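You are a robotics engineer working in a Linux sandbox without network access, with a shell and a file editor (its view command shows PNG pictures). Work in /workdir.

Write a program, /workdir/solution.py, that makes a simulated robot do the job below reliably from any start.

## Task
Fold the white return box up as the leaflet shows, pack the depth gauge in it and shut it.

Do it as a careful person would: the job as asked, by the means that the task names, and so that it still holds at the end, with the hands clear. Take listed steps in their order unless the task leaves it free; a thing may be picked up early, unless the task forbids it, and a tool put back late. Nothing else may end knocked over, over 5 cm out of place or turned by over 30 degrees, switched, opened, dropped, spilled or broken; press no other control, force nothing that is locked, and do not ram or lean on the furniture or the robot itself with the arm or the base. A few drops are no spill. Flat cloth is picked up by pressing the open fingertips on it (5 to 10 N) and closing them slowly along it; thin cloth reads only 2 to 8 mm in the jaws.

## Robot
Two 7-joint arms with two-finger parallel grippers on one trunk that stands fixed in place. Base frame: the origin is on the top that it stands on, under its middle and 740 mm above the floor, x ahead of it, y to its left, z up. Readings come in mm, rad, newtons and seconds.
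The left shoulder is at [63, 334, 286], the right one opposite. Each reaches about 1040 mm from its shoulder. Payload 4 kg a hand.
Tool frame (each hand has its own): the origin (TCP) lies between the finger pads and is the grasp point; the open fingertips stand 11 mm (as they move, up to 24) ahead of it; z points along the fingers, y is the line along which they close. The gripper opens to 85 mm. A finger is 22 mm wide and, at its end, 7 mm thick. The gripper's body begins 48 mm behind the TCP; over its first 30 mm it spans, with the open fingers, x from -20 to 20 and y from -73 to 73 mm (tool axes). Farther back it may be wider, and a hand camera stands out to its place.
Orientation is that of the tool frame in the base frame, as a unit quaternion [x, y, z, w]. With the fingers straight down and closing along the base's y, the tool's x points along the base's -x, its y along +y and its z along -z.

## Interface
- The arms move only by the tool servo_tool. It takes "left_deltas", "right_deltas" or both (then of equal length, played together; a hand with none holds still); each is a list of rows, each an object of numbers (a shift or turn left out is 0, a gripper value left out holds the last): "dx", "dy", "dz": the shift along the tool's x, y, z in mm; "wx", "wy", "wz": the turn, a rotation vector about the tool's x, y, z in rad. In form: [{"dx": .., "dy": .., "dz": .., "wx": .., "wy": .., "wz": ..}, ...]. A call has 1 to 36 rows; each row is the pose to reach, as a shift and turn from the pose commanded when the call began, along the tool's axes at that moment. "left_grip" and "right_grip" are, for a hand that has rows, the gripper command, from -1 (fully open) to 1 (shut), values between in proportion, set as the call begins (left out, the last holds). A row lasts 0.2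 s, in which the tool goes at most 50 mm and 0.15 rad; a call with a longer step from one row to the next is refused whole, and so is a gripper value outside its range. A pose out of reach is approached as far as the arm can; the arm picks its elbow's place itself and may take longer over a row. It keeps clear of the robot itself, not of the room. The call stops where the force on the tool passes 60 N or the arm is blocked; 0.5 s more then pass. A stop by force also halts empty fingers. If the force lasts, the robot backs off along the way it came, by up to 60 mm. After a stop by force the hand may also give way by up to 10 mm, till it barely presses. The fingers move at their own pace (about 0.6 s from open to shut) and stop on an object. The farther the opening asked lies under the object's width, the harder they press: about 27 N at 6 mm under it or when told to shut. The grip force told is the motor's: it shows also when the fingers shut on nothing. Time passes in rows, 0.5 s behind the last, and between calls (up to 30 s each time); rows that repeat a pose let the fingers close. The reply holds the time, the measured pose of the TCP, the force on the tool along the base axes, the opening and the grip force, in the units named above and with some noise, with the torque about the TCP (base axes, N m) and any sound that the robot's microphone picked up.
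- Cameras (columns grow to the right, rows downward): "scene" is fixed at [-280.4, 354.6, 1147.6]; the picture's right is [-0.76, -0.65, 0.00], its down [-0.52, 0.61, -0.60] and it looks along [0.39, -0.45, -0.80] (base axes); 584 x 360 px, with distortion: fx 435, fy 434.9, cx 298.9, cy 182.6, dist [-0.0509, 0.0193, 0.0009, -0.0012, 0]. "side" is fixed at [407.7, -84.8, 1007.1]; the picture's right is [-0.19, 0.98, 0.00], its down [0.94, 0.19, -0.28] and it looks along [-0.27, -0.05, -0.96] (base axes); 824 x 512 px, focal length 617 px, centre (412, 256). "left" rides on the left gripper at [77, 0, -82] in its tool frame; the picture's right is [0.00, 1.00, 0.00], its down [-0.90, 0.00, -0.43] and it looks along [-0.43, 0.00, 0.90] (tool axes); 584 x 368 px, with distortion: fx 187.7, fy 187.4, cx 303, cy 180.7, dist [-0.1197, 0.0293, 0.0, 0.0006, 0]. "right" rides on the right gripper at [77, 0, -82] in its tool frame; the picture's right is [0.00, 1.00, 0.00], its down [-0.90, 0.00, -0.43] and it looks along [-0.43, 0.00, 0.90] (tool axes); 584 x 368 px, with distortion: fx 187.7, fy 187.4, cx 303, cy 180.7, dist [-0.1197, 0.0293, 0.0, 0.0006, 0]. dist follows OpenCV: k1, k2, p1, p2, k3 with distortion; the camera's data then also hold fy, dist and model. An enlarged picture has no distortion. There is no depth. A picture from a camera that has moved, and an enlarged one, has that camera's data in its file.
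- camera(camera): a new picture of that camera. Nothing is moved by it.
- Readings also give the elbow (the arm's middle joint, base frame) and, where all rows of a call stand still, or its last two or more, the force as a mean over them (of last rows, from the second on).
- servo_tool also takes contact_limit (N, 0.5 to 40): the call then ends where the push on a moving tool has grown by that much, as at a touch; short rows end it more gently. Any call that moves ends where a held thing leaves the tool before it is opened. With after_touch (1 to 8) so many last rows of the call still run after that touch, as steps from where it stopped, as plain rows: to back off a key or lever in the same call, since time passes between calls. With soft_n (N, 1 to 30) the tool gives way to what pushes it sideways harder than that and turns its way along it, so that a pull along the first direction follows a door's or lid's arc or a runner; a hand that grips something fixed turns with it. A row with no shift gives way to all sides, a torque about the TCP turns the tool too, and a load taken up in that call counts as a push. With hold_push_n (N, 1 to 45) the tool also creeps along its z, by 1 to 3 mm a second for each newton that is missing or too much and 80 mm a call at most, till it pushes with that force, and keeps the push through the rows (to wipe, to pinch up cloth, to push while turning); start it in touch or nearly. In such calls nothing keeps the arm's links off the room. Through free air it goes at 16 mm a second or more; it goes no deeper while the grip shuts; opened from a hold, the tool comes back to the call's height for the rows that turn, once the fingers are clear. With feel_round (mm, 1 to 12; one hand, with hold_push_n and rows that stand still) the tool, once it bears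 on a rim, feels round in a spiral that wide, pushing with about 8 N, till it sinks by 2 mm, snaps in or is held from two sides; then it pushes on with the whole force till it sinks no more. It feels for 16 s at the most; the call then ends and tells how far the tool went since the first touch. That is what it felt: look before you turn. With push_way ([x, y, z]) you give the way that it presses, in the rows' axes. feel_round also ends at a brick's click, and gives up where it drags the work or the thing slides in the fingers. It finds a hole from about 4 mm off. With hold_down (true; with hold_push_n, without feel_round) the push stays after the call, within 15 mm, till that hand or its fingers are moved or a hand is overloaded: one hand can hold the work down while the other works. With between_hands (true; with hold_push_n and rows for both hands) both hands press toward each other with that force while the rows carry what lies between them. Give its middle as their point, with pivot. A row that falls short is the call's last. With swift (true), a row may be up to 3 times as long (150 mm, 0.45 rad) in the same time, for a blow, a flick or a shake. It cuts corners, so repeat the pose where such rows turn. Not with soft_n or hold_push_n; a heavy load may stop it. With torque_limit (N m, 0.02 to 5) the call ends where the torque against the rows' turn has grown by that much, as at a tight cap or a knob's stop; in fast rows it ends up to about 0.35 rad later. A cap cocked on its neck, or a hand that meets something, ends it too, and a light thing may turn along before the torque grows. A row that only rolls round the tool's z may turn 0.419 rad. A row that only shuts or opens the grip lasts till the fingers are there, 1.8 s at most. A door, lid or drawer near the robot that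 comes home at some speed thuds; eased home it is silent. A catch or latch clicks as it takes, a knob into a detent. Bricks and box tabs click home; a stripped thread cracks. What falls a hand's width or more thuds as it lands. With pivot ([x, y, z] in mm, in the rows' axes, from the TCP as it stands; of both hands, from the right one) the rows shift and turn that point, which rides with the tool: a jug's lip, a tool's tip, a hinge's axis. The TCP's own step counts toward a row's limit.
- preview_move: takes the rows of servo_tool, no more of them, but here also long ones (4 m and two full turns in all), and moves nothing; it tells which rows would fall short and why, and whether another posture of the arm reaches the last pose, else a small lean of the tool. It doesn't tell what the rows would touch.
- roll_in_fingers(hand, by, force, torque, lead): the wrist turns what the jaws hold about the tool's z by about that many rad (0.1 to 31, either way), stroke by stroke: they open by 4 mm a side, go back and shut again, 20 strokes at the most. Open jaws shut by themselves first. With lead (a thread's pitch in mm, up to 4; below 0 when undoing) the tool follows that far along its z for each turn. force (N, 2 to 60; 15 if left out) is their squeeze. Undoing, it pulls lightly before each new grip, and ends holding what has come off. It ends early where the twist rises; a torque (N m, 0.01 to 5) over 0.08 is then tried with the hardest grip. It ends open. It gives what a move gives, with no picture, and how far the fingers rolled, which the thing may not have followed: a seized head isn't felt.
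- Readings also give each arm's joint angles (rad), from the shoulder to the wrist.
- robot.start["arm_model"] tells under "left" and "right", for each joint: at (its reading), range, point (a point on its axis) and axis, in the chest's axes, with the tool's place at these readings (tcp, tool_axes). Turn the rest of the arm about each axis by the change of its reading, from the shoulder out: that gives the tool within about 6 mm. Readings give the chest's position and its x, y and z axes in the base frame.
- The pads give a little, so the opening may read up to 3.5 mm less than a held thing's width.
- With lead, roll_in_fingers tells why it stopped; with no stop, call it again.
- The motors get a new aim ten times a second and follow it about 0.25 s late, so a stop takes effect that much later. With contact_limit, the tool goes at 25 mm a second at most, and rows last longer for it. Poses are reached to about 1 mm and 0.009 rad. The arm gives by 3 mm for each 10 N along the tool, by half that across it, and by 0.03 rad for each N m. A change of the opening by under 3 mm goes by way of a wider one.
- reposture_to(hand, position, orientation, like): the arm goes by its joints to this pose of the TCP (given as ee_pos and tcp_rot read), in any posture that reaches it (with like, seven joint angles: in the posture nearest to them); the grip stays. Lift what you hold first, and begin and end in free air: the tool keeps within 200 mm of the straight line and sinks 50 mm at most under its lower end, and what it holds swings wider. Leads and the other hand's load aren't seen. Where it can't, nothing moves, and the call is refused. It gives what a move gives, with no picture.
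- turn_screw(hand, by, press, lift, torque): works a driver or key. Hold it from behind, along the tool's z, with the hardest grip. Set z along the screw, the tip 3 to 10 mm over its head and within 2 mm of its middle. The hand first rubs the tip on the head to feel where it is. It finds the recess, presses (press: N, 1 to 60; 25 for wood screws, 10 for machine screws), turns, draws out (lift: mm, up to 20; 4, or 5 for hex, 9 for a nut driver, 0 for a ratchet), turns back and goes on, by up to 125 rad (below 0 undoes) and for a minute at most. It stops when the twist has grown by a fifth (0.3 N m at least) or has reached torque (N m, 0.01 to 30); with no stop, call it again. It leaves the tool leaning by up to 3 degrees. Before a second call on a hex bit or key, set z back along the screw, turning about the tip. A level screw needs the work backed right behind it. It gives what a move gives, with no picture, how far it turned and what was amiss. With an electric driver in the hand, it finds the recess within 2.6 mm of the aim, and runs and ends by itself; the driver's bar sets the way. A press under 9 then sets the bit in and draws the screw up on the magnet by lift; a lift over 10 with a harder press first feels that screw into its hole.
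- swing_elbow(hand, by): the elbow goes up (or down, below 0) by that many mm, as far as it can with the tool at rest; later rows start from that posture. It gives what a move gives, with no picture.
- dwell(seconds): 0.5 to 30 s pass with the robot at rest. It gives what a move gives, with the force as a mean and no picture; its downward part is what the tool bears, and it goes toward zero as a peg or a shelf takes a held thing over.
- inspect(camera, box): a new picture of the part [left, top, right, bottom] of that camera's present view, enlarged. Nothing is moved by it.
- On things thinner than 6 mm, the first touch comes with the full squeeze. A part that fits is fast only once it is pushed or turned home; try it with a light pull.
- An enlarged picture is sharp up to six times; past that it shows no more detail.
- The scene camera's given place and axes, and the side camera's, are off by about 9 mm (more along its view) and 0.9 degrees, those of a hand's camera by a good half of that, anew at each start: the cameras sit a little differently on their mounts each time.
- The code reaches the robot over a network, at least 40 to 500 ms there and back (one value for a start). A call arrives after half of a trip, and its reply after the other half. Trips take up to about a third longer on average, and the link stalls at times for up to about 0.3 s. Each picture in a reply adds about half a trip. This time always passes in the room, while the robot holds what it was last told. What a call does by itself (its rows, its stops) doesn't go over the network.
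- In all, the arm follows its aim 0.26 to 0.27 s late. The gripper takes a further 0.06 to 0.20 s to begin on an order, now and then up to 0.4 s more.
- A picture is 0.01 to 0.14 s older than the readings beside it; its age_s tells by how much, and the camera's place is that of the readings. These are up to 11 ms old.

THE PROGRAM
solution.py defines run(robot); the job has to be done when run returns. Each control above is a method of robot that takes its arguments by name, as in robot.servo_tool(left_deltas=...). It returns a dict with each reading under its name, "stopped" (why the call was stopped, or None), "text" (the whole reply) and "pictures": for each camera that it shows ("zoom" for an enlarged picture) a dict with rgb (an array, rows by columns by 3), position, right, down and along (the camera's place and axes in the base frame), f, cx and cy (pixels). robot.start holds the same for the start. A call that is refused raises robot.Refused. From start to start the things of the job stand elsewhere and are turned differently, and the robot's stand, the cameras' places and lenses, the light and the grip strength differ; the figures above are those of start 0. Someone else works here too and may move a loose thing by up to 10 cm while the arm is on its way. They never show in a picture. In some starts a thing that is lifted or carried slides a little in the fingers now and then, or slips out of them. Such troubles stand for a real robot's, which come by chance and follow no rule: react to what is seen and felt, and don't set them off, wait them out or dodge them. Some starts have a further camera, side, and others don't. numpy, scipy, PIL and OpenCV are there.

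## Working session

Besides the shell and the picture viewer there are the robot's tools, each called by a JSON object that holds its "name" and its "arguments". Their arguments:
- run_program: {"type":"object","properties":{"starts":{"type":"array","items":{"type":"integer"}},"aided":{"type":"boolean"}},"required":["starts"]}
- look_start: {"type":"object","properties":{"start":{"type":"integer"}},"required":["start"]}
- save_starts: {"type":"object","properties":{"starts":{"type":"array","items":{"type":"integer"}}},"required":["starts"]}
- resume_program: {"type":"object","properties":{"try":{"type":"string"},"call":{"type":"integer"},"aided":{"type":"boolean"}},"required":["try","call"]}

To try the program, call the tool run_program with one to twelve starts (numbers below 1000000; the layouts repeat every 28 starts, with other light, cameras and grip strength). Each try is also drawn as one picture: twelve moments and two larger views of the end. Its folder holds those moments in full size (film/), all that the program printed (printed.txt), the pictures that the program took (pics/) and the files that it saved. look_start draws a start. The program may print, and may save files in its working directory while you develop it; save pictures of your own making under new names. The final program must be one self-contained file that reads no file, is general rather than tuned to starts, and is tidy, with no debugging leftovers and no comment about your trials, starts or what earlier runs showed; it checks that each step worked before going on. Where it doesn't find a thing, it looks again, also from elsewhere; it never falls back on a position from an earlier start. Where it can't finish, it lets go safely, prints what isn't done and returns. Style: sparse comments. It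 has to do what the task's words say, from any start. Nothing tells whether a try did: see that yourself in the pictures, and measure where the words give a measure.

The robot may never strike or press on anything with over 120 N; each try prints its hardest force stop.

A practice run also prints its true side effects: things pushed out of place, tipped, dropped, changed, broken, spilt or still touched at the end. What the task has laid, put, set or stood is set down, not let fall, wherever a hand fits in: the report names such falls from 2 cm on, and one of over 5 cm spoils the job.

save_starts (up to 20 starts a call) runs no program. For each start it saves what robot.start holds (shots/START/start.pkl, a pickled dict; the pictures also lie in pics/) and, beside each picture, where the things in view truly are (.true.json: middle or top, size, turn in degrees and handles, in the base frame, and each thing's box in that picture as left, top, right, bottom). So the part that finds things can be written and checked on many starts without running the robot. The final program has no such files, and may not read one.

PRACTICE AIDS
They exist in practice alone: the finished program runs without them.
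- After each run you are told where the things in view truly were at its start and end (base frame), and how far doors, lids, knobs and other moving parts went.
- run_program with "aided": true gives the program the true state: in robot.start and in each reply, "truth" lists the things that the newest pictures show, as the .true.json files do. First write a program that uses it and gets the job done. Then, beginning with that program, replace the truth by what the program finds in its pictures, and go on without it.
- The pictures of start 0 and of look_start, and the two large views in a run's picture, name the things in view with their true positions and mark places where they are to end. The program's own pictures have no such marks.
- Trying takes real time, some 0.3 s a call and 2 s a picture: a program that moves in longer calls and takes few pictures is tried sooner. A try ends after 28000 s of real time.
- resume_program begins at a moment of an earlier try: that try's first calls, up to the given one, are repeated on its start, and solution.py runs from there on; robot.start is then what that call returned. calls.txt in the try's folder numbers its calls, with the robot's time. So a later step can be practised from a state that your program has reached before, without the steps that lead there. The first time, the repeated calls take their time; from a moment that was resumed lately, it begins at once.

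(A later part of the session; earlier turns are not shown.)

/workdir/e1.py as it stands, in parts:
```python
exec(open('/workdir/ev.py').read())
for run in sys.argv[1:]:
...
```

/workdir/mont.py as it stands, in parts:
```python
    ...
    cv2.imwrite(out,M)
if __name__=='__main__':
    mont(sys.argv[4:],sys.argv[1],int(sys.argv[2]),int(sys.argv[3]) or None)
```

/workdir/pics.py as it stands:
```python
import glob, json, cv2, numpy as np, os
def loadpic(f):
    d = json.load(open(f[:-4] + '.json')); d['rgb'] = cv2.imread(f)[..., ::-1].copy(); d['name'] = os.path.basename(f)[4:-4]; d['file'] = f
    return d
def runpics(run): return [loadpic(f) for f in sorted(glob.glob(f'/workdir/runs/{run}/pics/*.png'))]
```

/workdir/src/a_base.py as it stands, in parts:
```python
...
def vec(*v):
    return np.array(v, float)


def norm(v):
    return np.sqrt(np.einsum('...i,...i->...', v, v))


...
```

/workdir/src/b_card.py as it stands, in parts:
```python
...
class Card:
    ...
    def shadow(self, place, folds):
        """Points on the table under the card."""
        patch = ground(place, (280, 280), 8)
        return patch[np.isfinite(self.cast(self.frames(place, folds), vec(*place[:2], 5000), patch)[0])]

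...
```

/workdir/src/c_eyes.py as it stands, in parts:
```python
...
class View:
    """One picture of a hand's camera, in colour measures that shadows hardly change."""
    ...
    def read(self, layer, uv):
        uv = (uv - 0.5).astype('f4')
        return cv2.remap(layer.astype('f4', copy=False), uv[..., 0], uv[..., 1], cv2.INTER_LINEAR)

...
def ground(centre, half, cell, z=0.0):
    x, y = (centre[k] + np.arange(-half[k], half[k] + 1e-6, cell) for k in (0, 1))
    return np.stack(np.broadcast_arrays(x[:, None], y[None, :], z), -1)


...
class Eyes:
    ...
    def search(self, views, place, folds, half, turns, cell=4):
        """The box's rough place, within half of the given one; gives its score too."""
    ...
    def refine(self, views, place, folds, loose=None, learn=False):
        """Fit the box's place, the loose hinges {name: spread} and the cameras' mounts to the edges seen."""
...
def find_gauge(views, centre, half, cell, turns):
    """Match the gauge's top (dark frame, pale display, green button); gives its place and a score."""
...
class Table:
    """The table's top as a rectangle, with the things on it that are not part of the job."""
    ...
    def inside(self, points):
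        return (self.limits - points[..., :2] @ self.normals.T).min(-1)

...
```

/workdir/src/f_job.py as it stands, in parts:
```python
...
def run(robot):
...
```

```bash
cd /workdir; cat src/f_job.py; cat ev.py; cat src/z_debug.py; cat mk.sh
```

```text
# ---------------------------------------------------------------- the job

class Job:
    def __init__(self, robot):
        self.robot, self.arms = robot, Arms(robot)
        self.eyes = Eyes(self.arms)
        self.card = self.eyes.card
        self.place = self.gauge = self.planner = self.views = None
        self.folds, self.packed, self.calibrated = {}, False, False

    # ---- moving in the box frame

    def at(self, pose):
        return place_pose(self.place, pose)

    def local(self, h):
        return box_pose(self.place, self.arms.aim[h])

    def angle(self, hinge):
        return self.folds.get(hinge, 0)

    def rim(self):
        return self.card.outline(self.place, self.folds)

    def push(self, h):
        return rot_z(self.place[2]).T @ self.arms.force(h)

    def go(self, h, poses, opening=None, **options):
        self.go_both({h: poses}, grip=None if opening is None else {h: opening}, **options)

    def go_both(self, paths, **options):
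        self.arms.move({h: [*map(self.at, poses)] for h, poses in paths.items()}, **options)

    def lower(self, h, pose):
        """Come down on the pose from above, slowly at the end."""
        start, near = self.local(h), raised(pose, 30)
        self.go(h, [above(pose, max(start[0][2], near[0][2])), near])
        self.go(h, [pose], step=8, hold=2)
        self.arms.settle(h)

    def press(self, h, pose, force):
        self.lower(h, raised(pose, 9))
        self.go(h, [raised(pose, -6)], step=4, hold=2)
        if self.push(h)[2] < 2:
            raise Setback('the hand found nothing to press on')
        for _ in range(3):
            self.go(h, [(self.local(h)[0] + 0.35 * (self.push(h) - vec(0, 0, force)), pose[1])], step=4, hold=2)
            if self.push(h)[2] > 0.8 * force:
                break

    def travel(self, goals, grip=None, then=None):
        arms = self.arms
        arms.opening.update(grip or {})
        for attempt in range(3):
            try:
                for leg in self.planner.routes(goals, then or {}):
                    arms.move(leg, hold=2)
                    arms.settle(*leg)
                    for h in leg:
                        arms.lift_elbow(h)
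            except Setback:
                for h in HANDS:
                    arms.lift_elbow(h)
            twisted = attempt < 2 and any(map(arms.twisted, HANDS))
            astray = [h for h, (p, R) in goals.items()
                      if norm(arms.aim[h][0] - p) + 100 * norm(rot_log(arms.aim[h][1].T @ R)) > 25]
            clear = attempt or all(arms.apart({**arms.aim, h: stacked(poses)}).min() > 0
                                   for h, poses in (then or {}).items())
            if clear and not astray and not twisted:
                return
            if attempt or twisted:
                self.home()
        for h in astray:
            arms.bar(h, goals[h])
        raise Setback('the hands could not get there')

    def home(self):
        """Bring both arms up to their plain postures."""
        arms = self.arms
        for z, reach in ((315, 900), (380, 480)):
            ups = {}
            for h, (p, R) in arms.aim.items():
                S = arms.shoulder[h]
                ups[h] = [(vec(*(S + (p - S) * min(1, reach / norm((p - S)[:2])))[:2], max(z, p[2])), R)]
            with suppress(Setback):
                arms.move(ups)

        def clearance(h):
            way = stacked(arms.swing(h, arms.aim[h], REST[h], 12))
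            return np.minimum(arms.apart({**arms.aim, h: way}), 40).sum()

        for h in 2 * sorted(HANDS, key=clearance, reverse=True):
            with suppress(Setback):
                if norm(arms.aim[h][0] - REST[h][0]) > 10 or arms.twisted(h):
                    arms.straighten(h, REST[h])

    def rise(self):
        """Low hands go up together, so that they cannot hook on each other."""
        for _ in range(3):
            low = {h: pose for h, pose in self.arms.aim.items() if pose[0][2] < HOVER - 30}
            if not low:
                return
            lift = HOVER - min(p[2] for p, _ in low.values())
            with suppress(Setback):
                self.arms.move({h: [raised(pose, lift)] for h, pose in low.items()}, step=30, hold=2)
                self.arms.settle(*low)

    # ---- looking

    def survey(self):
        """Raise the hands, then find the table, the blank and the gauge."""
        arms, views = self.arms, []
        self.home()
        for x, heading in ((410, 0), (290, -90), (350, 70), (330, -40)):
            goals = {h: (vec(x, 220 * k, 390), tool(heading * k)) for h, k in OUTWARD.items()}
            arms.move({h: arms.swing(h, arms.aim[h], goals[h], 8) for h in HANDS}, hold=2)
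            arms.settle(*HANDS)
            views += [self.eyes.look(h) for h in HANDS]
            if len(views) < 4:
                continue
            everything = views + [self.eyes.look('scene')]
            place, score = self.eyes.search(views, vec(350, 0, 0), {}, 450, range(0, 360, 5), cell=6)
            self.gauge, likeness = find_gauge(everything, (300, 0), 760, 4, range(0, 360, 12))
            if score > 0.3 and likeness > 0.65:
                self.place = self.eyes.refine(views, place, {}, learn=True).place
                covered = np.r_[self.card.shadow(self.place, {}), ground(self.gauge, (48, 48), 8).reshape(-1, 3)]
                self.planner = Planner(arms, self.card, Table(everything, covered, arms.feet))
                return
        raise GiveUp('the blank and the gauge were not both found')

    def viewpoints(self, h, target, z=HOVER):
        """Poses above the target with room for the hand, in the order of their roll."""
        out = bearing(target[:2] - self.arms.shoulder[h][:2])
        poses = [(vec(*target[:2], z), tool(out + roll)) for roll in range(-140, 141, 20)]
        return [p for p in poses if self.planner.room(h, p) > 5]

    def calibrate(self):
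        """Views of the flat blank with the wrists rolled far round tell how the cameras sit on the hands."""
        views = []
        for h in HANDS:
            poses = self.viewpoints(h, self.at((vec(0, 30, 0), np.eye(3)))[0])
            for k in sorted({0, len(poses) // 2, len(poses) - 1}) if poses else ():
                self.travel({h: poses[k]}, {h: 85})
                views.append(self.eyes.look(h))
        if self.eyes.bare(views, self.place, self.folds) < 0.06:
            self.place = self.eyes.refine(views, self.place, self.folds, learn=True).place
            self.calibrated = True

    def sight(self, usual, finished, half, turns):
        """Fit the box to new pictures from both hands, if it shows clearly in them."""
        self.views = [self.eyes.look(h) for h in HANDS]
        fit = self.eyes.locate(self.views, self.place, self.folds, usual, finished, half, turns)
        clear = (fit.matches >= 40 and fit.share > 0.18 and self.eyes.bare(self.views, fit.place, fit.folds) < 0.1
                 and self.planner.table.clearance(fit.place * (1, 1, 0)) > 20)
        if clear:
            self.place, self.folds = fit.place, fit.folds
        return clear

    def glance(self):
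        """Follow small shifts of the box while the hands are at it."""
        seen = self.sight({}, True, 40, range(-15, 16, 3))
        if not seen and self.eyes.bare(self.views, self.place, self.folds) > 0.15:
            raise Setback('the box is not where it was')

    def look(self, usual=None, finished=True):
        """Find the box and the gauge again and measure the hinges in usual; tells whether a hand moved for it."""
        nearer = sorted(HANDS, key=lambda h: norm(self.arms.shoulder[h][:2] - self.place[:2]))
        for retry in range(5):
            poses = self.viewpoints(nearer[retry % 2], self.place, 300) if retry > 1 else []
            if poses:
                with suppress(Setback):
                    self.travel({nearer[retry % 2]: poses[len(poses) * (retry - 1) // 4]})
            if self.sight(usual or {}, finished, *((250, range(-180, 180, 4)) if retry else (130, range(-42, 43, 3)))):
                break
        else:
            raise GiveUp('the box was lost from sight')
        if not self.packed:
            self.spot_gauge(self.views, 180)
        return retry > 1

    def approach(self, goals, grip, then=None):
        """Bring the hands over the box; gives how far it is from where it was expected."""
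        before = self.place
        self.travel(goals, grip, then)
        if self.look():
            self.travel(goals, grip, then)
        return norm(offset(self.place, before))

    # ---- the gauge

    def gauge_gap(self, points):
        return 1e3 if self.packed else norm(points[..., :2] - self.gauge[:2]).min() - norm(GAUGE[:2]) / 2

    def free_gauge(self):
        """Slide the box away from a gauge that lies too near its walls for the fingers."""
        rim, away = self.rim(), (self.place - self.gauge) * (1, 1, 0)
        fingers = place_points(self.gauge, vec((0, 45, 0), (0, -45, 0)))
        if norm(away) > 75 and norm(rim[rim[:, 2] > 8, None, :2] - fingers[:, :2]).min(initial=99) < 28:
            self.slide(*self.planner.hop(self.place, self.folds, self.place + np.outer((30, 50, 70), unit(away))))
            raise Setback('the gauge lay too near the box')

    def spot_gauge(self, views, half):
        gauge, likeness = find_gauge(views, self.gauge, half, 3 if half < 250 else 4, range(0, 360, 10))
        if likeness > 0.7:
            self.gauge = gauge
        return likeness > 0.7

    def pick_gauge(self, h, place, lean):
        """Come down over the gauge in stages, looking at each, and grip its long sides; gives the grasp's place."""
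        arms = self.arms
        for z, half in ((HOVER, 200), (110, 80)):
            arms.move({h: [gauge_pose(place, z, lean)]}, hold=2)
            arms.settle(h)
            view, before = self.eyes.look(h), self.gauge
            rough, likeness = find_gauge([view], before, half, 3, range(0, 360, 10))
            if likeness < 0.6:
                self.rise()
                self.seek_gauge()
                raise Setback('the gauge was not where it had been')
            self.gauge = find_gauge([view], rough, 76, 1, rough[2] + np.arange(-8, 9, 2))[0]
            shift = offset(self.gauge, before)
            if norm(shift[:2]) > 30 or abs(shift[2]) > 20:
                raise Setback('the gauge has been moved')
            place = place + shift
        grasp = gauge_pose(place, GRASP_Z, lean)
        arms.move({h: [raised(grasp, 30)]}, step=15, hold=1)
        arms.move({h: [grasp]}, step=5, hold=1, contact_limit=8)
        arms.move({h: [grasp]}, grip={h: 42}, hold=4)
        return place

    def carry_gauge(self, ends, boxed=False):
        """Take the gauge to one of the ends; where that fails, it is set down at the last clear spot on the way."""
        self.free_gauge()
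        arms, (h, lean, track) = self.arms, self.planner.carry(self.gauge, self.rim(), ends)
        pose = lambda row, z=None: gauge_pose(row, z or row[3], lean)
        over_floor = box_pose(self.place, pose(track[-1]))
        self.travel({h: pose(track[0], HOVER)}, {h: 80}, then={h: [*map(pose, track), pose(track[-1], HOVER)]})
        track[0, :3] = self.pick_gauge(h, track[0, :3], lean)
        twist = self.gauge[2] - track[0, 2]
        clear = [k for k, row in enumerate(track[:-1])
                 if not k or row[3] == CARRY_Z and self.planner.table.inside(row) > 50]
        stops = sorted({*clear[::10], clear[-1], len(track) - 1})

        def bear(poses, step):
            if not self.holds_gauge(h):
                raise Setback('the gauge is not in the fingers')
            try:
                arms.move({h: poses}, step=step, turn=.1, hold=2, laden=True)
            finally:
                self.gauge = vec(*arms.aim[h][0][:2], twist + bearing(arms.aim[h][1][:, 0]))

        back, rest_z = [], GRASP_Z
        try:
            bear([pose(track[0])], 10)
            for a, b in zip(stops, stops[1:]):
                if a:
                    back = []
                    bear([pose(track[a], GRASP_Z + 7)], 5)
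                    if arms.force(h)[2] > 0:
                        raise Setback('the gauge has slid in the fingers and touches the table')
                back = track[a:b + 1]
                if boxed and b == stops[-1]:
                    self.glance()
                    miss = self.at(over_floor)[0][:2] - track[b, :2]
                    track[a:, :2] += np.linspace(0, 3, b + 1 - a).clip(0, 1)[:, None] * miss
                bear([*map(pose, track[a:b + 1])], 25)
            if boxed:
                self.glance()
                if norm(self.at(over_floor)[0] - arms.aim[h][0]) > 25:
                    raise Setback('the box has been pushed away')
                bear([self.at(over_floor)], 10)
            back, rest_z = [], GRASP_Z + CARD * boxed
        finally:
            if len(back) and self.holds_gauge(h):
                try:
                    bear([*map(pose, back[norm(back[:, :2] - self.gauge[:2]).argmin()::-1])], 25)
                except Setback:
                    self.rise()
                    with suppress(Setback):
                        arms.straighten(h, pose(back[0], HOVER))
                    self.gauge = vec(*back[0, :2], twist + back[0, 2])
            self.set_down(h, rest_z + abs(lean) / 7)

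    def holds_gauge(self, h):
        return abs(self.arms.gap(h) - GAUGE[1]) < 6

    def set_down(self, h, z):
        """Open the hand, having lowered what it still holds until that touches."""
        arms = self.arms
        if self.holds_gauge(h):
            with suppress(Setback):
                arms.move({h: [raised(arms.aim[h], z - arms.aim[h][0][2])]}, step=4, hold=1, contact_limit=8)
        arms.move({h: [arms.aim[h]]}, grip={h: 66}, hold=3)
        self.rise()

    def seek_gauge(self):
        for h, shift in itertools.product(HANDS, (0, 1, 2)):
            poses = self.viewpoints(h, self.gauge + (self.place - self.gauge) * shift / 2, 300)
            if poses:
                with suppress(Setback):
                    self.travel({h: poses[len(poses) * (shift + 1) // 4]}, {h: 85})
                if self.spot_gauge([self.eyes.look(h)], 500):
                    return
        raise GiveUp('the gauge was lost from sight')

    # ---- the box

    def slide(self, h, handle, line):
        """Move the box along the line, unless it or the gauge turns out to have been moved."""
        opening = 36 if walls(self.folds) else 85
        change, swept = line[-1] - line[0], [place_pose(p, handle) for p in line]
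        if self.approach({h: above(self.at(handle), HOVER)}, {h: opening}, {h: swept + [above(swept[-1], HOVER)]}) > 20:
            return
        passing = place_points(line, self.card.outline(vec(0, 0, 0), self.folds))
        if self.gauge_gap(passing) < min(0, self.gauge_gap(self.rim()) - 8):
            return
        try:
            if walls(self.folds):
                self.lower(h, handle)
                self.go(h, [handle], 0, hold=3)
            else:
                self.press(h, handle, 18)
            held, line = self.local(h), self.place + np.linspace(0, 1, 16)[:, None] * change
            self.arms.move({h: [place_pose(p, held) for p in line[1:]]}, step=16, turn=.1, hold=2, contact_limit=30)
            self.place = line[-1]
        finally:
            self.arms.move({h: [self.arms.aim[h]]}, grip={h: opening}, hold=2)
            self.rise()
        self.look()

    def arrange(self, steps):
        """Get the box to where both hands can do the first step, with the gauge out of the way."""
        step, goal, hops = steps[0], None, 0
        for _ in range(16):
            for later in steps if goal is None else ():
                later.adapt(self)
            room, choice = self.planner.step_room(self.place[None], step)
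            h, stance = step.choices[choice[0]]
            there = goal is not None and norm(offset(self.planner.grid[goal], self.place) * (1, 1, 3)) < 8
            stay = room[0] > (12 if hops else 4) or there or hops > 3 and room[0] > 0 or self.angle('back') > 70
            if stay:
                places = self.place[None]
            else:
                goal = goal or self.planner.goal(self.place, steps)
                places = self.planner.box_course(self.place, self.folds, goal)
                *grip, line = self.planner.hop(self.place, self.folds, places)
                places = np.r_[line, places]
            needed = np.r_[self.card.outline(vec(0, 0, 0), self.folds), [p for p, _ in stance.work + stance.hold]]
            if not (stay and isinstance(step, Pack)) and self.gauge_gap(place_points(places, needed)) < 25:
                self.carry_gauge(self.planner.parking(self.gauge, places))
                self.look()
                goal = None if isinstance(step, Pack) else goal
            elif not stay:
                self.slide(*grip, line)
                hops += 1
            elif not self.calibrated and not any(self.folds.values()):
                self.calibrate()
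                self.look()
            else:
                return h, stance
        raise Setback('the box could not be brought to a good place')

    def prepare(self, steps):
        """Bring the hands over the box and hold it down; gives the working hand and its way to work."""
        step = steps[0]
        h, stance = self.arrange(steps)
        g = OTHER[h]
        if stance.hold:
            hovers = {h: above(self.at(stance.work[0]), HOVER), g: above(self.at(stance.hold[0]), HOVER)}
            if self.approach(hovers, {h: step.opening, g: 0}) > 12:
                raise Setback('the box has been moved')
        if step.force:
            self.press(g, stance.hold[0], step.force)
            self.glance()
        return h, stance.way

    def reorder(self, steps):
        """Of a left step and its right twin, take first the one that suits the box's place."""
        if len(steps) > 1 and steps[0].name.replace('left', 'right') == steps[1].name:
            left, right = (self.planner.step_room(self.place[None], step)[0][0] for step in steps[:2])
            if left < min(right, 12):
                before, steps[:2] = steps[0].before, steps[1::-1]
                chain(steps, before)

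    def do(self, steps):
        step = steps[0]
        for attempt in range(9):
            begun = finished = False
            try:
                h, way = self.prepare(steps)
                begun = True
                step.act(self, h, way)
                finished = True
            except Setback as why:
                print(f'{step.name}: {why}')
            self.let_go()
            if begun:
                self.folds.update({hinge: step.before.get(hinge, 0) for hinge in step.usual})
            self.look(step.usual if begun else None, finished)
            if begun and step.done(self):
                self.folds.update(step.usual)
                return
            if attempt:
                step.failed_at.append(self.place)
        raise GiveUp(f'{step.name} did not work')

    def let_go(self):
        for h in HANDS:
            if 2 < self.arms.gap(h) < 30:
                with suppress(Setback):
                    self.arms.move({h: [self.arms.aim[h]]}, grip={h: 36}, hold=3)
        self.rise()


def run(robot):
    job, steps = Job(robot), leaflet()
    try:
        job.survey()
        while steps:
            job.reorder(steps)
            job.do(steps)
            steps.pop(0)
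        print('The box is folded, packed and shut.')
    except (GiveUp, Setback, robot.Refused) as why:
        job.let_go()
        print(f'Stopped: {why}. Not done: {", ".join(step.name for step in steps)}.')
exec(open('/workdir/dv.py').read())
import pickle
short = lambda n: ''.join(w[0] for w in n.split()) if ' ' in n else n[:3]
class Run:
    def __init__(s, run):
        s.run = run; s.log = pickle.load(open(f'/workdir/runs/{run}/log.pkl', 'rb'))
        s.files = [f for f in sorted(glob.glob(f'/workdir/runs/{run}/pics/*.png')) if '/000_' not in f]
    def get(s, i):
        L = s.log[i]; E = Eyes(None); E.mount, E.certainty, E.brown = L['mount'], L['certainty'], L['brown']
        return L, E, [View(loadpic(s.files[k - 1]), h, E) for k, h in L['views']]


# ---- development only
import time, pickle, traceback
np.set_printoptions(precision=1, suppress=True, linewidth=220)
NAMES = {'front wall': 'front', 'wall top': 'top', 'inner wall': 'inner', 'back wall': 'back', 'lid flap': 'flap', 'left lid wing': 'left wing', 'right lid wing': 'right wing'}
TRUTH, LOG, COUNT, MOVES, CALL0 = {}, [], [0], [], 0
short = lambda n: ''.join(w[0] for w in n.split()) if ' ' in n else n[:3]
STEPS = leaflet()
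I = lambda v: ','.join('%.0f' % x for x in v)
def _wrap(cls, name):
    def deco(f):
        old = getattr(cls, name); setattr(cls, name, lambda self, *a, **k: f(old, self, *a, **k))
    return deco
@_wrap(Arms, 'note')
def _(old, self, r):
    t = r.get('truth')
    for x in (t['things'] if isinstance(t, dict) else t or []):
        n = x['name'].replace('white return box', '').strip(); TRUTH[NAMES.get(n, n)] = dict(x, t=self.state['time'])
    MOVES.append(dict({k: v for k, v in r.items() if k not in ('pictures', 'truth', 'text')}, by=[f.name for f in traceback.extract_stack()[:-1] if f.name not in ('_', '<lambda>', 'move', 'go', 'go_both')][-4:]))
    if r.get('heard'): print('   heard', r['heard'])
    if r.get('stopped') and not ('left the tool' in r['stopped'] and MOVES[-1]['by'][-1] != 'bear') and 'set_down' not in MOVES[-1]['by']: print('   stop', r['stopped'][11:90].split('; the comm')[0], *[I(vec(*r[h + '_contact_force'])) for h in HANDS], *MOVES[-1]['by'][-2:])
    if 'out of reach' in r.get('text', ''): print('   REACH', [l[:260] for l in r['text'].split('\n') if 'out of reach' in l])
    return old(self, r)
@_wrap(Eyes, 'look')
def _(old, self, h):
    v = old(self, h); COUNT[0] += 1; v.index = COUNT[0]; return v
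def true_state():
    if '' not in TRUTH: return None, {}
    return vec(*TRUTH['']['centre'][:2], TRUTH['']['yaw']), {k: v['now'] for k, v in TRUTH.items() if 'now' in v}
@_wrap(Job, 'sight')
def _(old, self, usual, finished, half, turns):
    before = self.place.copy(), dict(self.folds); near = half < 100
    ok = old(self, usual, finished, half, turns); tp, tf = true_state(); views = self.views
    LOG.append(dict(views=[(v.index, v.hand) for v in views], before=before, usual=usual, finished=finished, half=half, turns=turns, near=near, ok=ok, place=self.place, folds=dict(self.folds), truth=(tp, tf), gauge=TRUTH.get('depth gauge'),
                    mount=dict(self.eyes.mount), certainty=self.eyes.certainty, brown=dict(self.eyes.brown), time=self.arms.state['time'], poses={h: self.arms.pose(h) for h in HANDS}, gaps={h: self.arms.gap(h) for h in HANDS}))
    pickle.dump(LOG, open('log.pkl', 'wb')); pickle.dump(MOVES, open('moves.pkl', 'wb'))
    if tp is None:
        if usual or not ok: print('  L%d' % (len(LOG) - 1), '' if ok else 'FAILED', *['%s %.0f' % (short(n), self.angle(n)) for n in usual if usual[n] > 0])
        return ok
    e = wrap(self.place - tp); bad = ['%s %.0f/%.0f' % (short(n), self.angle(n), a) for n, a in tf.items() if abs(self.angle(n) - a) > 19 or usual.get(n, 0) > 0]
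    if usual or not ok or abs(e).max() > 3.2 or bad: print('  L%d%s' % (len(LOG) - 1, 'n' * near), '' if ok else 'FAILED', e if abs(e).max() > 1.5 else '', *bad, 'tilt %d' % TRUTH['']['tilt'] if TRUTH['']['tilt'] else '')
    if CHEAT:
        self.folds.update({n: a for n, a in tf.items() if abs(self.angle(n) - a) > 6})
        if abs(e).max() > 2.5: self.place = tp
        return True
    return ok
@_wrap(Job, 'arrange')
def _(old, self, steps):
    h, st = old(self, steps); r, k = self.planner.step_room(self.place[None], steps[0])
    print('%d %s t%.0f %s %s%d r%.0f' % (len(STEPS) - len(steps), steps[0].name.upper().replace('CREASE OF THE ', ''), self.arms.state['time'], I(self.place), h[0], k[0], r[0])); return h, st
@_wrap(Job, 'slide')
def _(old, self, *course):
    a = self.place; old(self, *course); SLID.append(1); print('  >', I(self.place), 'off', I(wrap(self.place - HOP[0][-1])) if norm(wrap(self.place - HOP[0][-1])) > 6 else '')
    if len(SLID) > 32: raise GiveUp('dev abort')
SLID, HOP = [], [0]
@_wrap(Planner, 'hop')
def _(old, self, *a):
    r = old(self, *a); HOP[0] = r[2]; return r
@_wrap(Job, 'carry_gauge')
def _(old, self, e, **k):
    a = self.gauge; old(self, e, **k); print('  gauge', I(a), '->', I(self.gauge))
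@_wrap(Job, 'calibrate')
def _(old, self):
    old(self)
    if not self.calibrated: print('  not calibrated')
@_wrap(Job, 'prepare')
def _(old, self, steps):
    TRIES.append(steps[0].name)
    if TRIES.count(steps[0].name) > 5 or len(TRIES) - len(set(TRIES)) > 10 or self.arms.state['time'] > 2400: raise GiveUp('dev abort')
    return old(self, steps)
TRIES = []
@_wrap(Arms, 'lift_elbow')
def _(old, self, h):
    d = lambda: norm(self.balls(h, *self.pose(h))[0][12] - self.state[h + '_elbow'])
    a, t = d(), self.state['time']; old(self, h)
    if d() > 80: print('   elbow', h[0], '%.0f -> %.0f %.1fs' % (a, d(), self.state['time'] - t))
    ELB.append((a, d(), self.state['time'] - t))
ELB = []
@_wrap(Job, 'do')
def _(old, self, steps):
    pickle.dump(dict(LOG[-1] if LOG else {}, table=self.planner.table.__dict__, gauge_place=self.gauge, call=CALL0 + len(MOVES), place=self.place, folds=self.folds, start={k: self.robot.start[k] for k in ('arm_model', 'chest position')}), open('state_%02d.pkl' % (len(STEPS) - len(steps)), 'wb'))
    old(self, steps)
_run = run
def run(robot):
    t = time.time()
    try: _run(robot)
    except Exception: print(traceback.format_exc()[-900:])
    pickle.dump(MOVES, open('moves.pkl', 'wb'))
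    e = np.array([x for x in ELB if x[2] > 0] or [(0, 0, 0)]); print('real %.0f cpu %.0f elbows %d' % (time.time() - t, time.process_time(), len(e)), e.mean(0))
CHEAT = True
cd /workdir; cat src/[a-f]_*.py src/z_debug.py > solution.py; echo "CHEAT = ${1:-False}" >> solution.py; python3 -c "import solution"; date
```

```bash
cd /workdir; cat dv.py; cat > t1.py <<'EOF'
exec(open('/workdir/ev.py').read())
import sys
def survey(run):
    files = [f for f in sorted(glob.glob(f'/workdir/runs/{run}/pics/*.png')) if '/000_' not in f]
    k = [i for i, f in enumerate(files) if 'scene' in f]
    E = Eyes(None)
    views = [View(loadpic(f), f.split('_')[-1][:-4], E) for f in files[:k[-1]] if 'scene' not in f]
    sc = View(loadpic(files[k[-1]]), 'scene', E)
    place, score = E.search(views, vec(350, 0, 0), {}, 450, range(0, 360, 5), cell=6)
    gauge, lk = find_gauge(views + [sc], (300, 0), 760, 4, range(0, 360, 12))
    place = E.refine(views, place, {}, learn=True).place
    covered = np.r_[E.card.shadow(place, {}), ground(gauge, (48, 48), 8).reshape(-1, 3)]
    return E, views + [sc], place, gauge, covered
if __name__ == '__main__':
    E, V, place, gauge, covered = survey(sys.argv[1])
    feet = vec((63, 334), (63, -334))
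    T = Table(V, covered, feet)
    print(place, gauge, T.normals, T.limits, T.overhang, E.brown)
    rows = [np.concatenate([v.picture['rgb'][:360], np.repeat((v.wood[:360] * 255).astype('u1')[..., None], 3, 2)], 1) for v in V]
    from PIL import Image
    Image.fromarray(np.concatenate(rows)).resize((876, 1350)).save('/tmp/t1.png')
EOF
python3 t1.py 080_start135; grep -n "feet" src/*.py
```

```text
import sys, time; sys.path.insert(0,'/workdir')
from pics import *; import cam
for f in sorted(glob.glob('/workdir/src/[a-f]_*.py')): exec(compile(open(f).read(), f, 'exec'))
np.set_printoptions(precision=2, suppress=True, linewidth=200)
def overlay(E, v, place, folds, k=2):
    im = cv2.resize(v.picture['rgb'], None, fx=k, fy=k, interpolation=cv2.INTER_CUBIC)
    pick, uv, n, s, good = E.match_rim(v, E.card.frames(place, folds), 2)
    for p, g, d in zip(uv, good, s): cv2.circle(im, tuple((p * k * 4 - 2).round().astype(int)), 4, (0, 255, 0) if g and abs(d) < 1 else (255, 200, 0) if g else (255, 0, 0), -1, cv2.LINE_AA, 2)
    return im
def views_of(run, E, skip0=True): return [View(p, p['name'], E) for p in runpics(run) if p['name'] in HANDS and not (skip0 and '/000_' in p['file'])]
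[ 172.75 -113.47  112.73] [ 80. 116. 156.] [[-1. -0.]
 [ 0. -1.]
 [ 1.  0.]
 [-0.  1.]] [ 820. 1110. 1110.  540.] [100 600 100  50] {'left': np.float32(0.5664687), 'right': np.float32(0.58445525), 'scene': np.float32(0.1921835)}
src/a_base.py:143:        self.feet = vec((0, 0), *(s[:2] for s in self.shoulder.values()))
src/a_base.py:244:        """How far (about mm) a pose is from the arm's limits and the robot's own feet."""
src/a_base.py:248:        beside = norm(centres[..., :13, None, :2] - self.feet) - [0, *(25 * (g != h) for g in HANDS)]
src/a_base.py:249:        feet = np.maximum(beside - FOOT, centres[..., :13, None, 2] - FOOT_HEIGHTS).min(-1)
src/a_base.py:250:        pillars = np.minimum(feet, beside[..., 0] - MAST) - radii[:13] - 8
src/c_eyes.py:261:    def __init__(self, views, covered, feet):
src/c_eyes.py:265:        known = norm(xy[..., None, :] - feet).min(-1) < FOOT + 15
src/d_plan.py:95:        feet = norm(points[..., None, :2] - self.arms.feet).min(-1) - FOOT - 3
src/d_plan.py:96:        feet = np.where(points[..., 2] > 2 * CARD, feet, np.maximum(feet + 15, 15 + feet / 10))
src/d_plan.py:97:        room[live] = np.minimum(room[live], np.minimum(feet, self.table.clearance(points) - 5).min(-1))
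src/d_plan.py:202:        free = np.minimum(gap(spots, rim[rim[:, 2] > 47]) - 100, gap(spots, self.arms.feet) - FOOT - 60)
src/d_plan.py:227:                       norm(spots[:, None, :2] - self.arms.feet).min(1) - FOOT - 110], 0)
src/f_job.py:129:                self.planner = Planner(arms, self.card, Table(everything, covered, arms.feet))
```

View /tmp/t1.png

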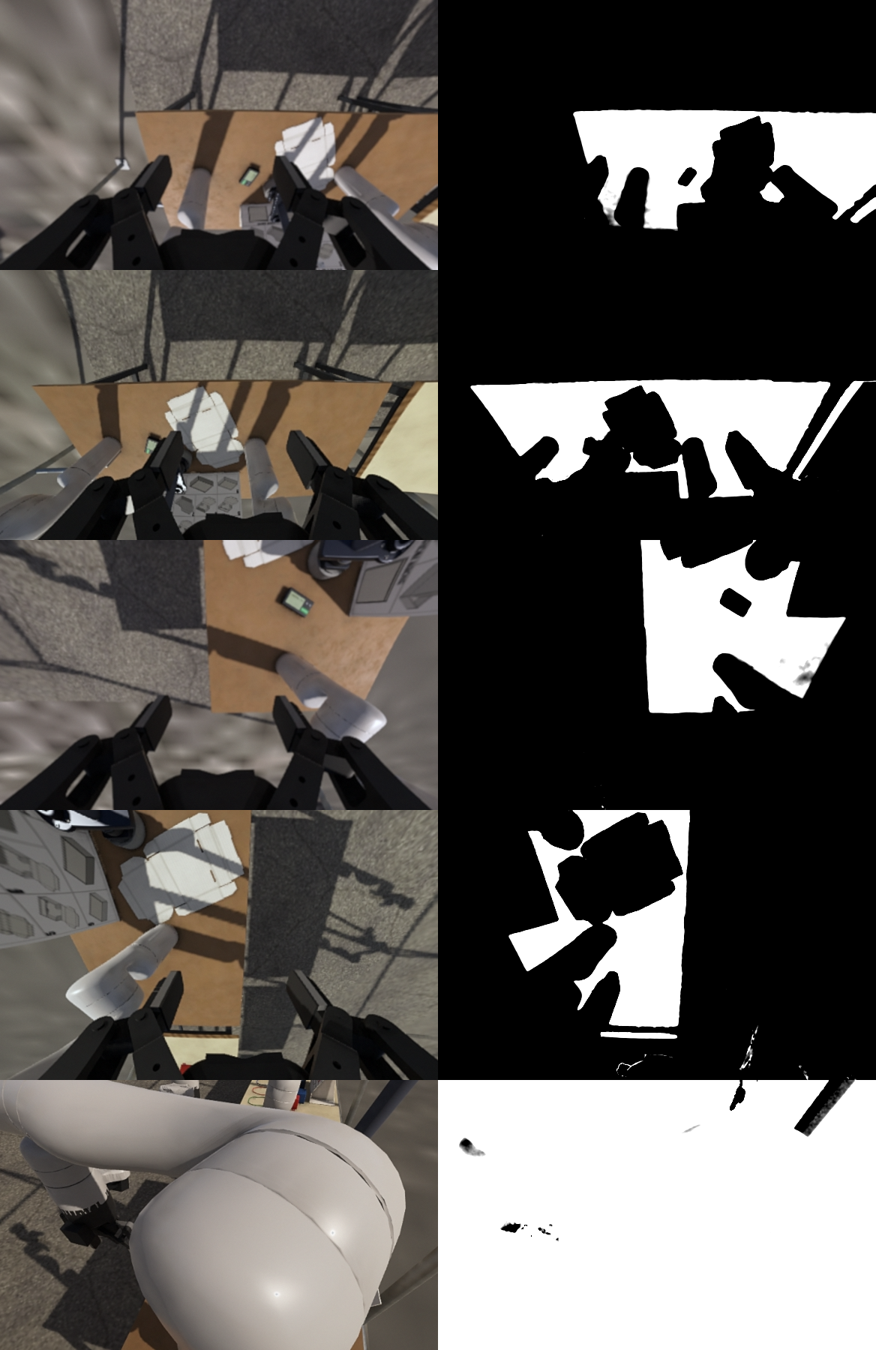

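```bash
cd /workdir; nproc; cat > t2.py <<'EOF'
import sys; sys.argv=['x']
src = open('/workdir/t1.py').read().split("if __name__")[0]; exec(src)
from multiprocessing import Pool
cv2.setNumThreads(1)
feet = vec((0,0),(63, 334), (63, -334))
def pic(T):
    g = ground((0, 0), (T.HALF, T.HALF), T.CELL)
    im = np.zeros(g.shape, 'u1'); im[T.inside(g) > 0] = (160, 110, 60); im[T.distance < 0] = (255, 255, 255)
    return im[::-1, ::-1]
def one(run):
    E, V, place, gauge, covered = survey(run)
    a, b = Table(V, covered, feet), Table(V[:-1], covered, feet)
    lk = [find_gauge([v], (300, 0), 760, 4, range(0, 360, 12)) for v in V]
    print(run, int(run.split('start')[1]) % 28, a.limits, b.limits - a.limits, a.overhang.argmin(), b.overhang.argmin(), np.array(list(E.brown.values())), ' '.join('%.2f%s' % (s, '' if norm((p - gauge)[:2]) < 40 else 'x') for p, s in lk), flush=True)
    im = np.concatenate([pic(a), pic(b)], 1).copy(); cv2.putText(im, run[-8:], (2, 12), 0, .4, (255, 255, 0))
    return im
runs = [r.split('/')[-1] for r in sorted(glob.glob('runs/07[89]_*') + glob.glob('runs/080_*'))]
ims = Pool(4).map(one, runs)
from PIL import Image
Image.fromarray(np.concatenate([np.concatenate(ims[i:i + 4], 1) for i in range(0, 36, 4)])).save('/tmp/t2.png')
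EOF
time python3 t2.py
```

```text
2
078_start15 15 [860. 270. 550. 450.] [-10.   0. -10. -10.] 3 3 [0.76 0.58 0.63] 0.80 0.41 0.96 0.33x 0.49
078_start31 3 [340. 800. 360. 600.] [ 460. -440.  240. -260.] 0 3 [0.45 0.42 0.49] 0.85 0.68 1.00 0.32x 0.93
078_start43 15 [850. 270. 580. 450.] [-460.  580. -310.  100.] 3 0 [0.66 0.66 0.61] 0.58 0.68 0.90 0.24x 0.81
078_start50 22 [800. 320. 600. 420.] [-410.  490. -280.  170.] 3 0 [0.52 0.45 0.5 ] 0.92 0.45 1.03 0.33x 0.84
078_start25 25 [400. 810. 320. 600.] [  0. -10.   0.   0.] 0 0 [0.46 0.44 0.57] 0.83 0.82 0.95 0.32x 0.66
078_start34 6 [ 250. 1140.  460.  260.] [0. 0. 0. 0.] 2 2 [0.55 0.58 0.59] 0.38 1.09 0.26x 0.92 1.00
078_start51 23 [350. 860. 360. 540.] [0. 0. 0. 0.] 0 0 [0.56 0.57 0.54] 0.90 0.45 1.09 0.34x 1.03
078_start46 18 [340. 850. 380. 550.] [  0.   0. -20.   0.] 0 0 [0.51 0.58 0.61] 0.98 0.51 1.07 0.30x 1.03
078_start29 1 [750. 430. 650. 290.] [-460.  330. -240.  360.] 3 0 [0.45 0.46 0.44] 0.97 0.68 1.11 0.33x 0.78
078_start53 25 [410. 810. 320. 610.] [-10.   0.   0. -10.] 0 0 [0.4  0.43 0.44] 0.91 0.79 0.98 0.30x 0.87
078_start39 11 [ 250. 1150.  460.  280.] [  0.   0. -10. -20.] 2 2 [0.69 0.67 0.67] 0.93 1.02 0.29x 0.97 1.01
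078_start49 21 [300. 900. 410. 500.] [ 600. -490.   90. -200.] 0 3 [0.51 0.56 0.45] 0.91 0.92 1.00 0.31x 0.70
079_start56 0 [ 290. 1030.  410.  500.] [   0. -120.    0.    0.] 0 0 [0.48 0.53 0.52] 0.98 0.47 1.09 0.29x 0.82
079_start65 9 [340. 880. 360. 550.] [  0. -20.   0.   0.] 0 0 [0.51 0.57 0.53] 0.94 0.74 1.11 0.31x 0.62x
079_start61 5 [650. 370. 750. 350.] [  0. -10.   0.   0.] 3 3 [0.64 0.54 0.57] 0.93 0.40 1.05 0.32x 0.96
079_start69 13 [320. 810. 360. 600.] [ 0.  0. 10. 10.] 0 0 [0.55 0.56 0.56] 0.78 0.69 1.01 0.30x 0.98
079_start63 7 [270. 950. 450. 450.] [-20.   0.  10.   0.] 2 2 [0.55 0.66 0.61] 0.92 0.99 0.28x 1.01 0.58
079_start66 10 [300. 990. 410. 600.] [   0. -180.    0.    0.] 0 0 [0.51 0.55 0.55] 0.98 0.91 1.03 0.24x 0.95
079_start58 2 [650. 360. 750. 350.] [  0.   0.   0. -10.] 3 3 [0.55 0.5  0.58] 0.96 0.67 1.01 0.28x 0.97
079_start70 14 [ 250. 1140.  450.  260.] [  0.   0.   0. -10.] 2 2 [0.61 0.57 0.53] 0.32x 1.02 0.26x 0.28 1.06
079_start64 8 [ 60. 660. 660. 750.] [  0.   0. -10.   0.] 2 2 [0.65 0.62 0.64] 1.00 1.04 0.29x 1.09 0.32x
079_start68 12 [370. 970. 360. 450.] [-20. -20.   0. -10.] 0 0 [0.67 0.55 0.67] 0.94 0.83 1.01 0.77 0.94
079_start60 4 [340. 810. 370. 600.] [0. 0. 0. 0.] 0 0 [0.58 0.8  0.61] 0.87 0.76 0.94 0.37x 0.92
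079_start72 16 [ 260.  500. 1160.  250.] [-10. -50. -10.  10.] 1 1 [0.63 0.65 0.6 ] 0.88 0.88 0.93 0.27x 0.37x
080_start133 21 [290. 910. 410. 500.] [ 620. -500.   90. -200.] 0 3 [0.81 0.68 0.83] 0.99 0.96 1.08 0.37x 0.95
080_start129 17 [350. 760. 360. 650.] [0. 0. 0. 0.] 0 0 [0.63 0.54 0.63] 0.86 0.59 0.98 0.27x 0.95
080_start115 3 [350. 820. 360. 600.] [-10. -10.   0.   0.] 0 0 [0.58 0.62 0.67] 0.90 0.62 1.06 0.31x 0.97
080_start136 24 [780. 380. 650. 340.] [-30. -20.   0.   0.] 3 3 [0.69 0.61 0.64] 0.96 0.86 1.00 0.69 0.89
080_start131 19 [300. 830. 410. 610.] [  0. -20.   0.   0.] 0 0 [0.68 0.61 0.66] 0.95 0.35 1.03 0.33x 0.26x
080_start134 22 [400. 820. 310. 600.] [-10. -10.  10.   0.] 0 0 [0.45 0.41 0.45] 0.66x 0.77 0.96 0.32x 1.00
080_start118 6 [ 250. 1140.  450.  260.] [0. 0. 0. 0.] 2 2 [0.59 0.57 0.59] 0.36 1.07 0.29x 0.99 1.01
080_start138 26 [400. 930. 310. 500.] [-10. -30.  10.   0.] 0 0 [0.75 0.65 0.73] 0.95 0.97 0.99 0.28x 0.31x
080_start132 20 [ 270.  360. 1150.  380.] [-10.   0. -10. -30.] 3 3 [0.67 0.61 0.62] 0.35x 0.60x 0.85 0.23x 0.96
080_start123 11 [ 250. 1140.  480.  310.] [  0.  10. -30. -50.] 2 2 [0.73 0.74 0.71] 0.90 1.02 0.31x 0.98 0.93
080_start135 23 [ 820. 1110. 1110.  540.] [-470. -250. -750.   20.] 3 0 [0.57 0.58 0.19] 0.65 0.58 0.90 0.36x 0.24x
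080_start139 27 [350. 810. 360. 630.] [  0.   0.  10. -30.] 0 0 [0.56 0.5  0.56] 0.97 0.92 1.03 0.27x 0.73
real	0m35.031s
user	1m4.106s
sys	0m4.268s
```

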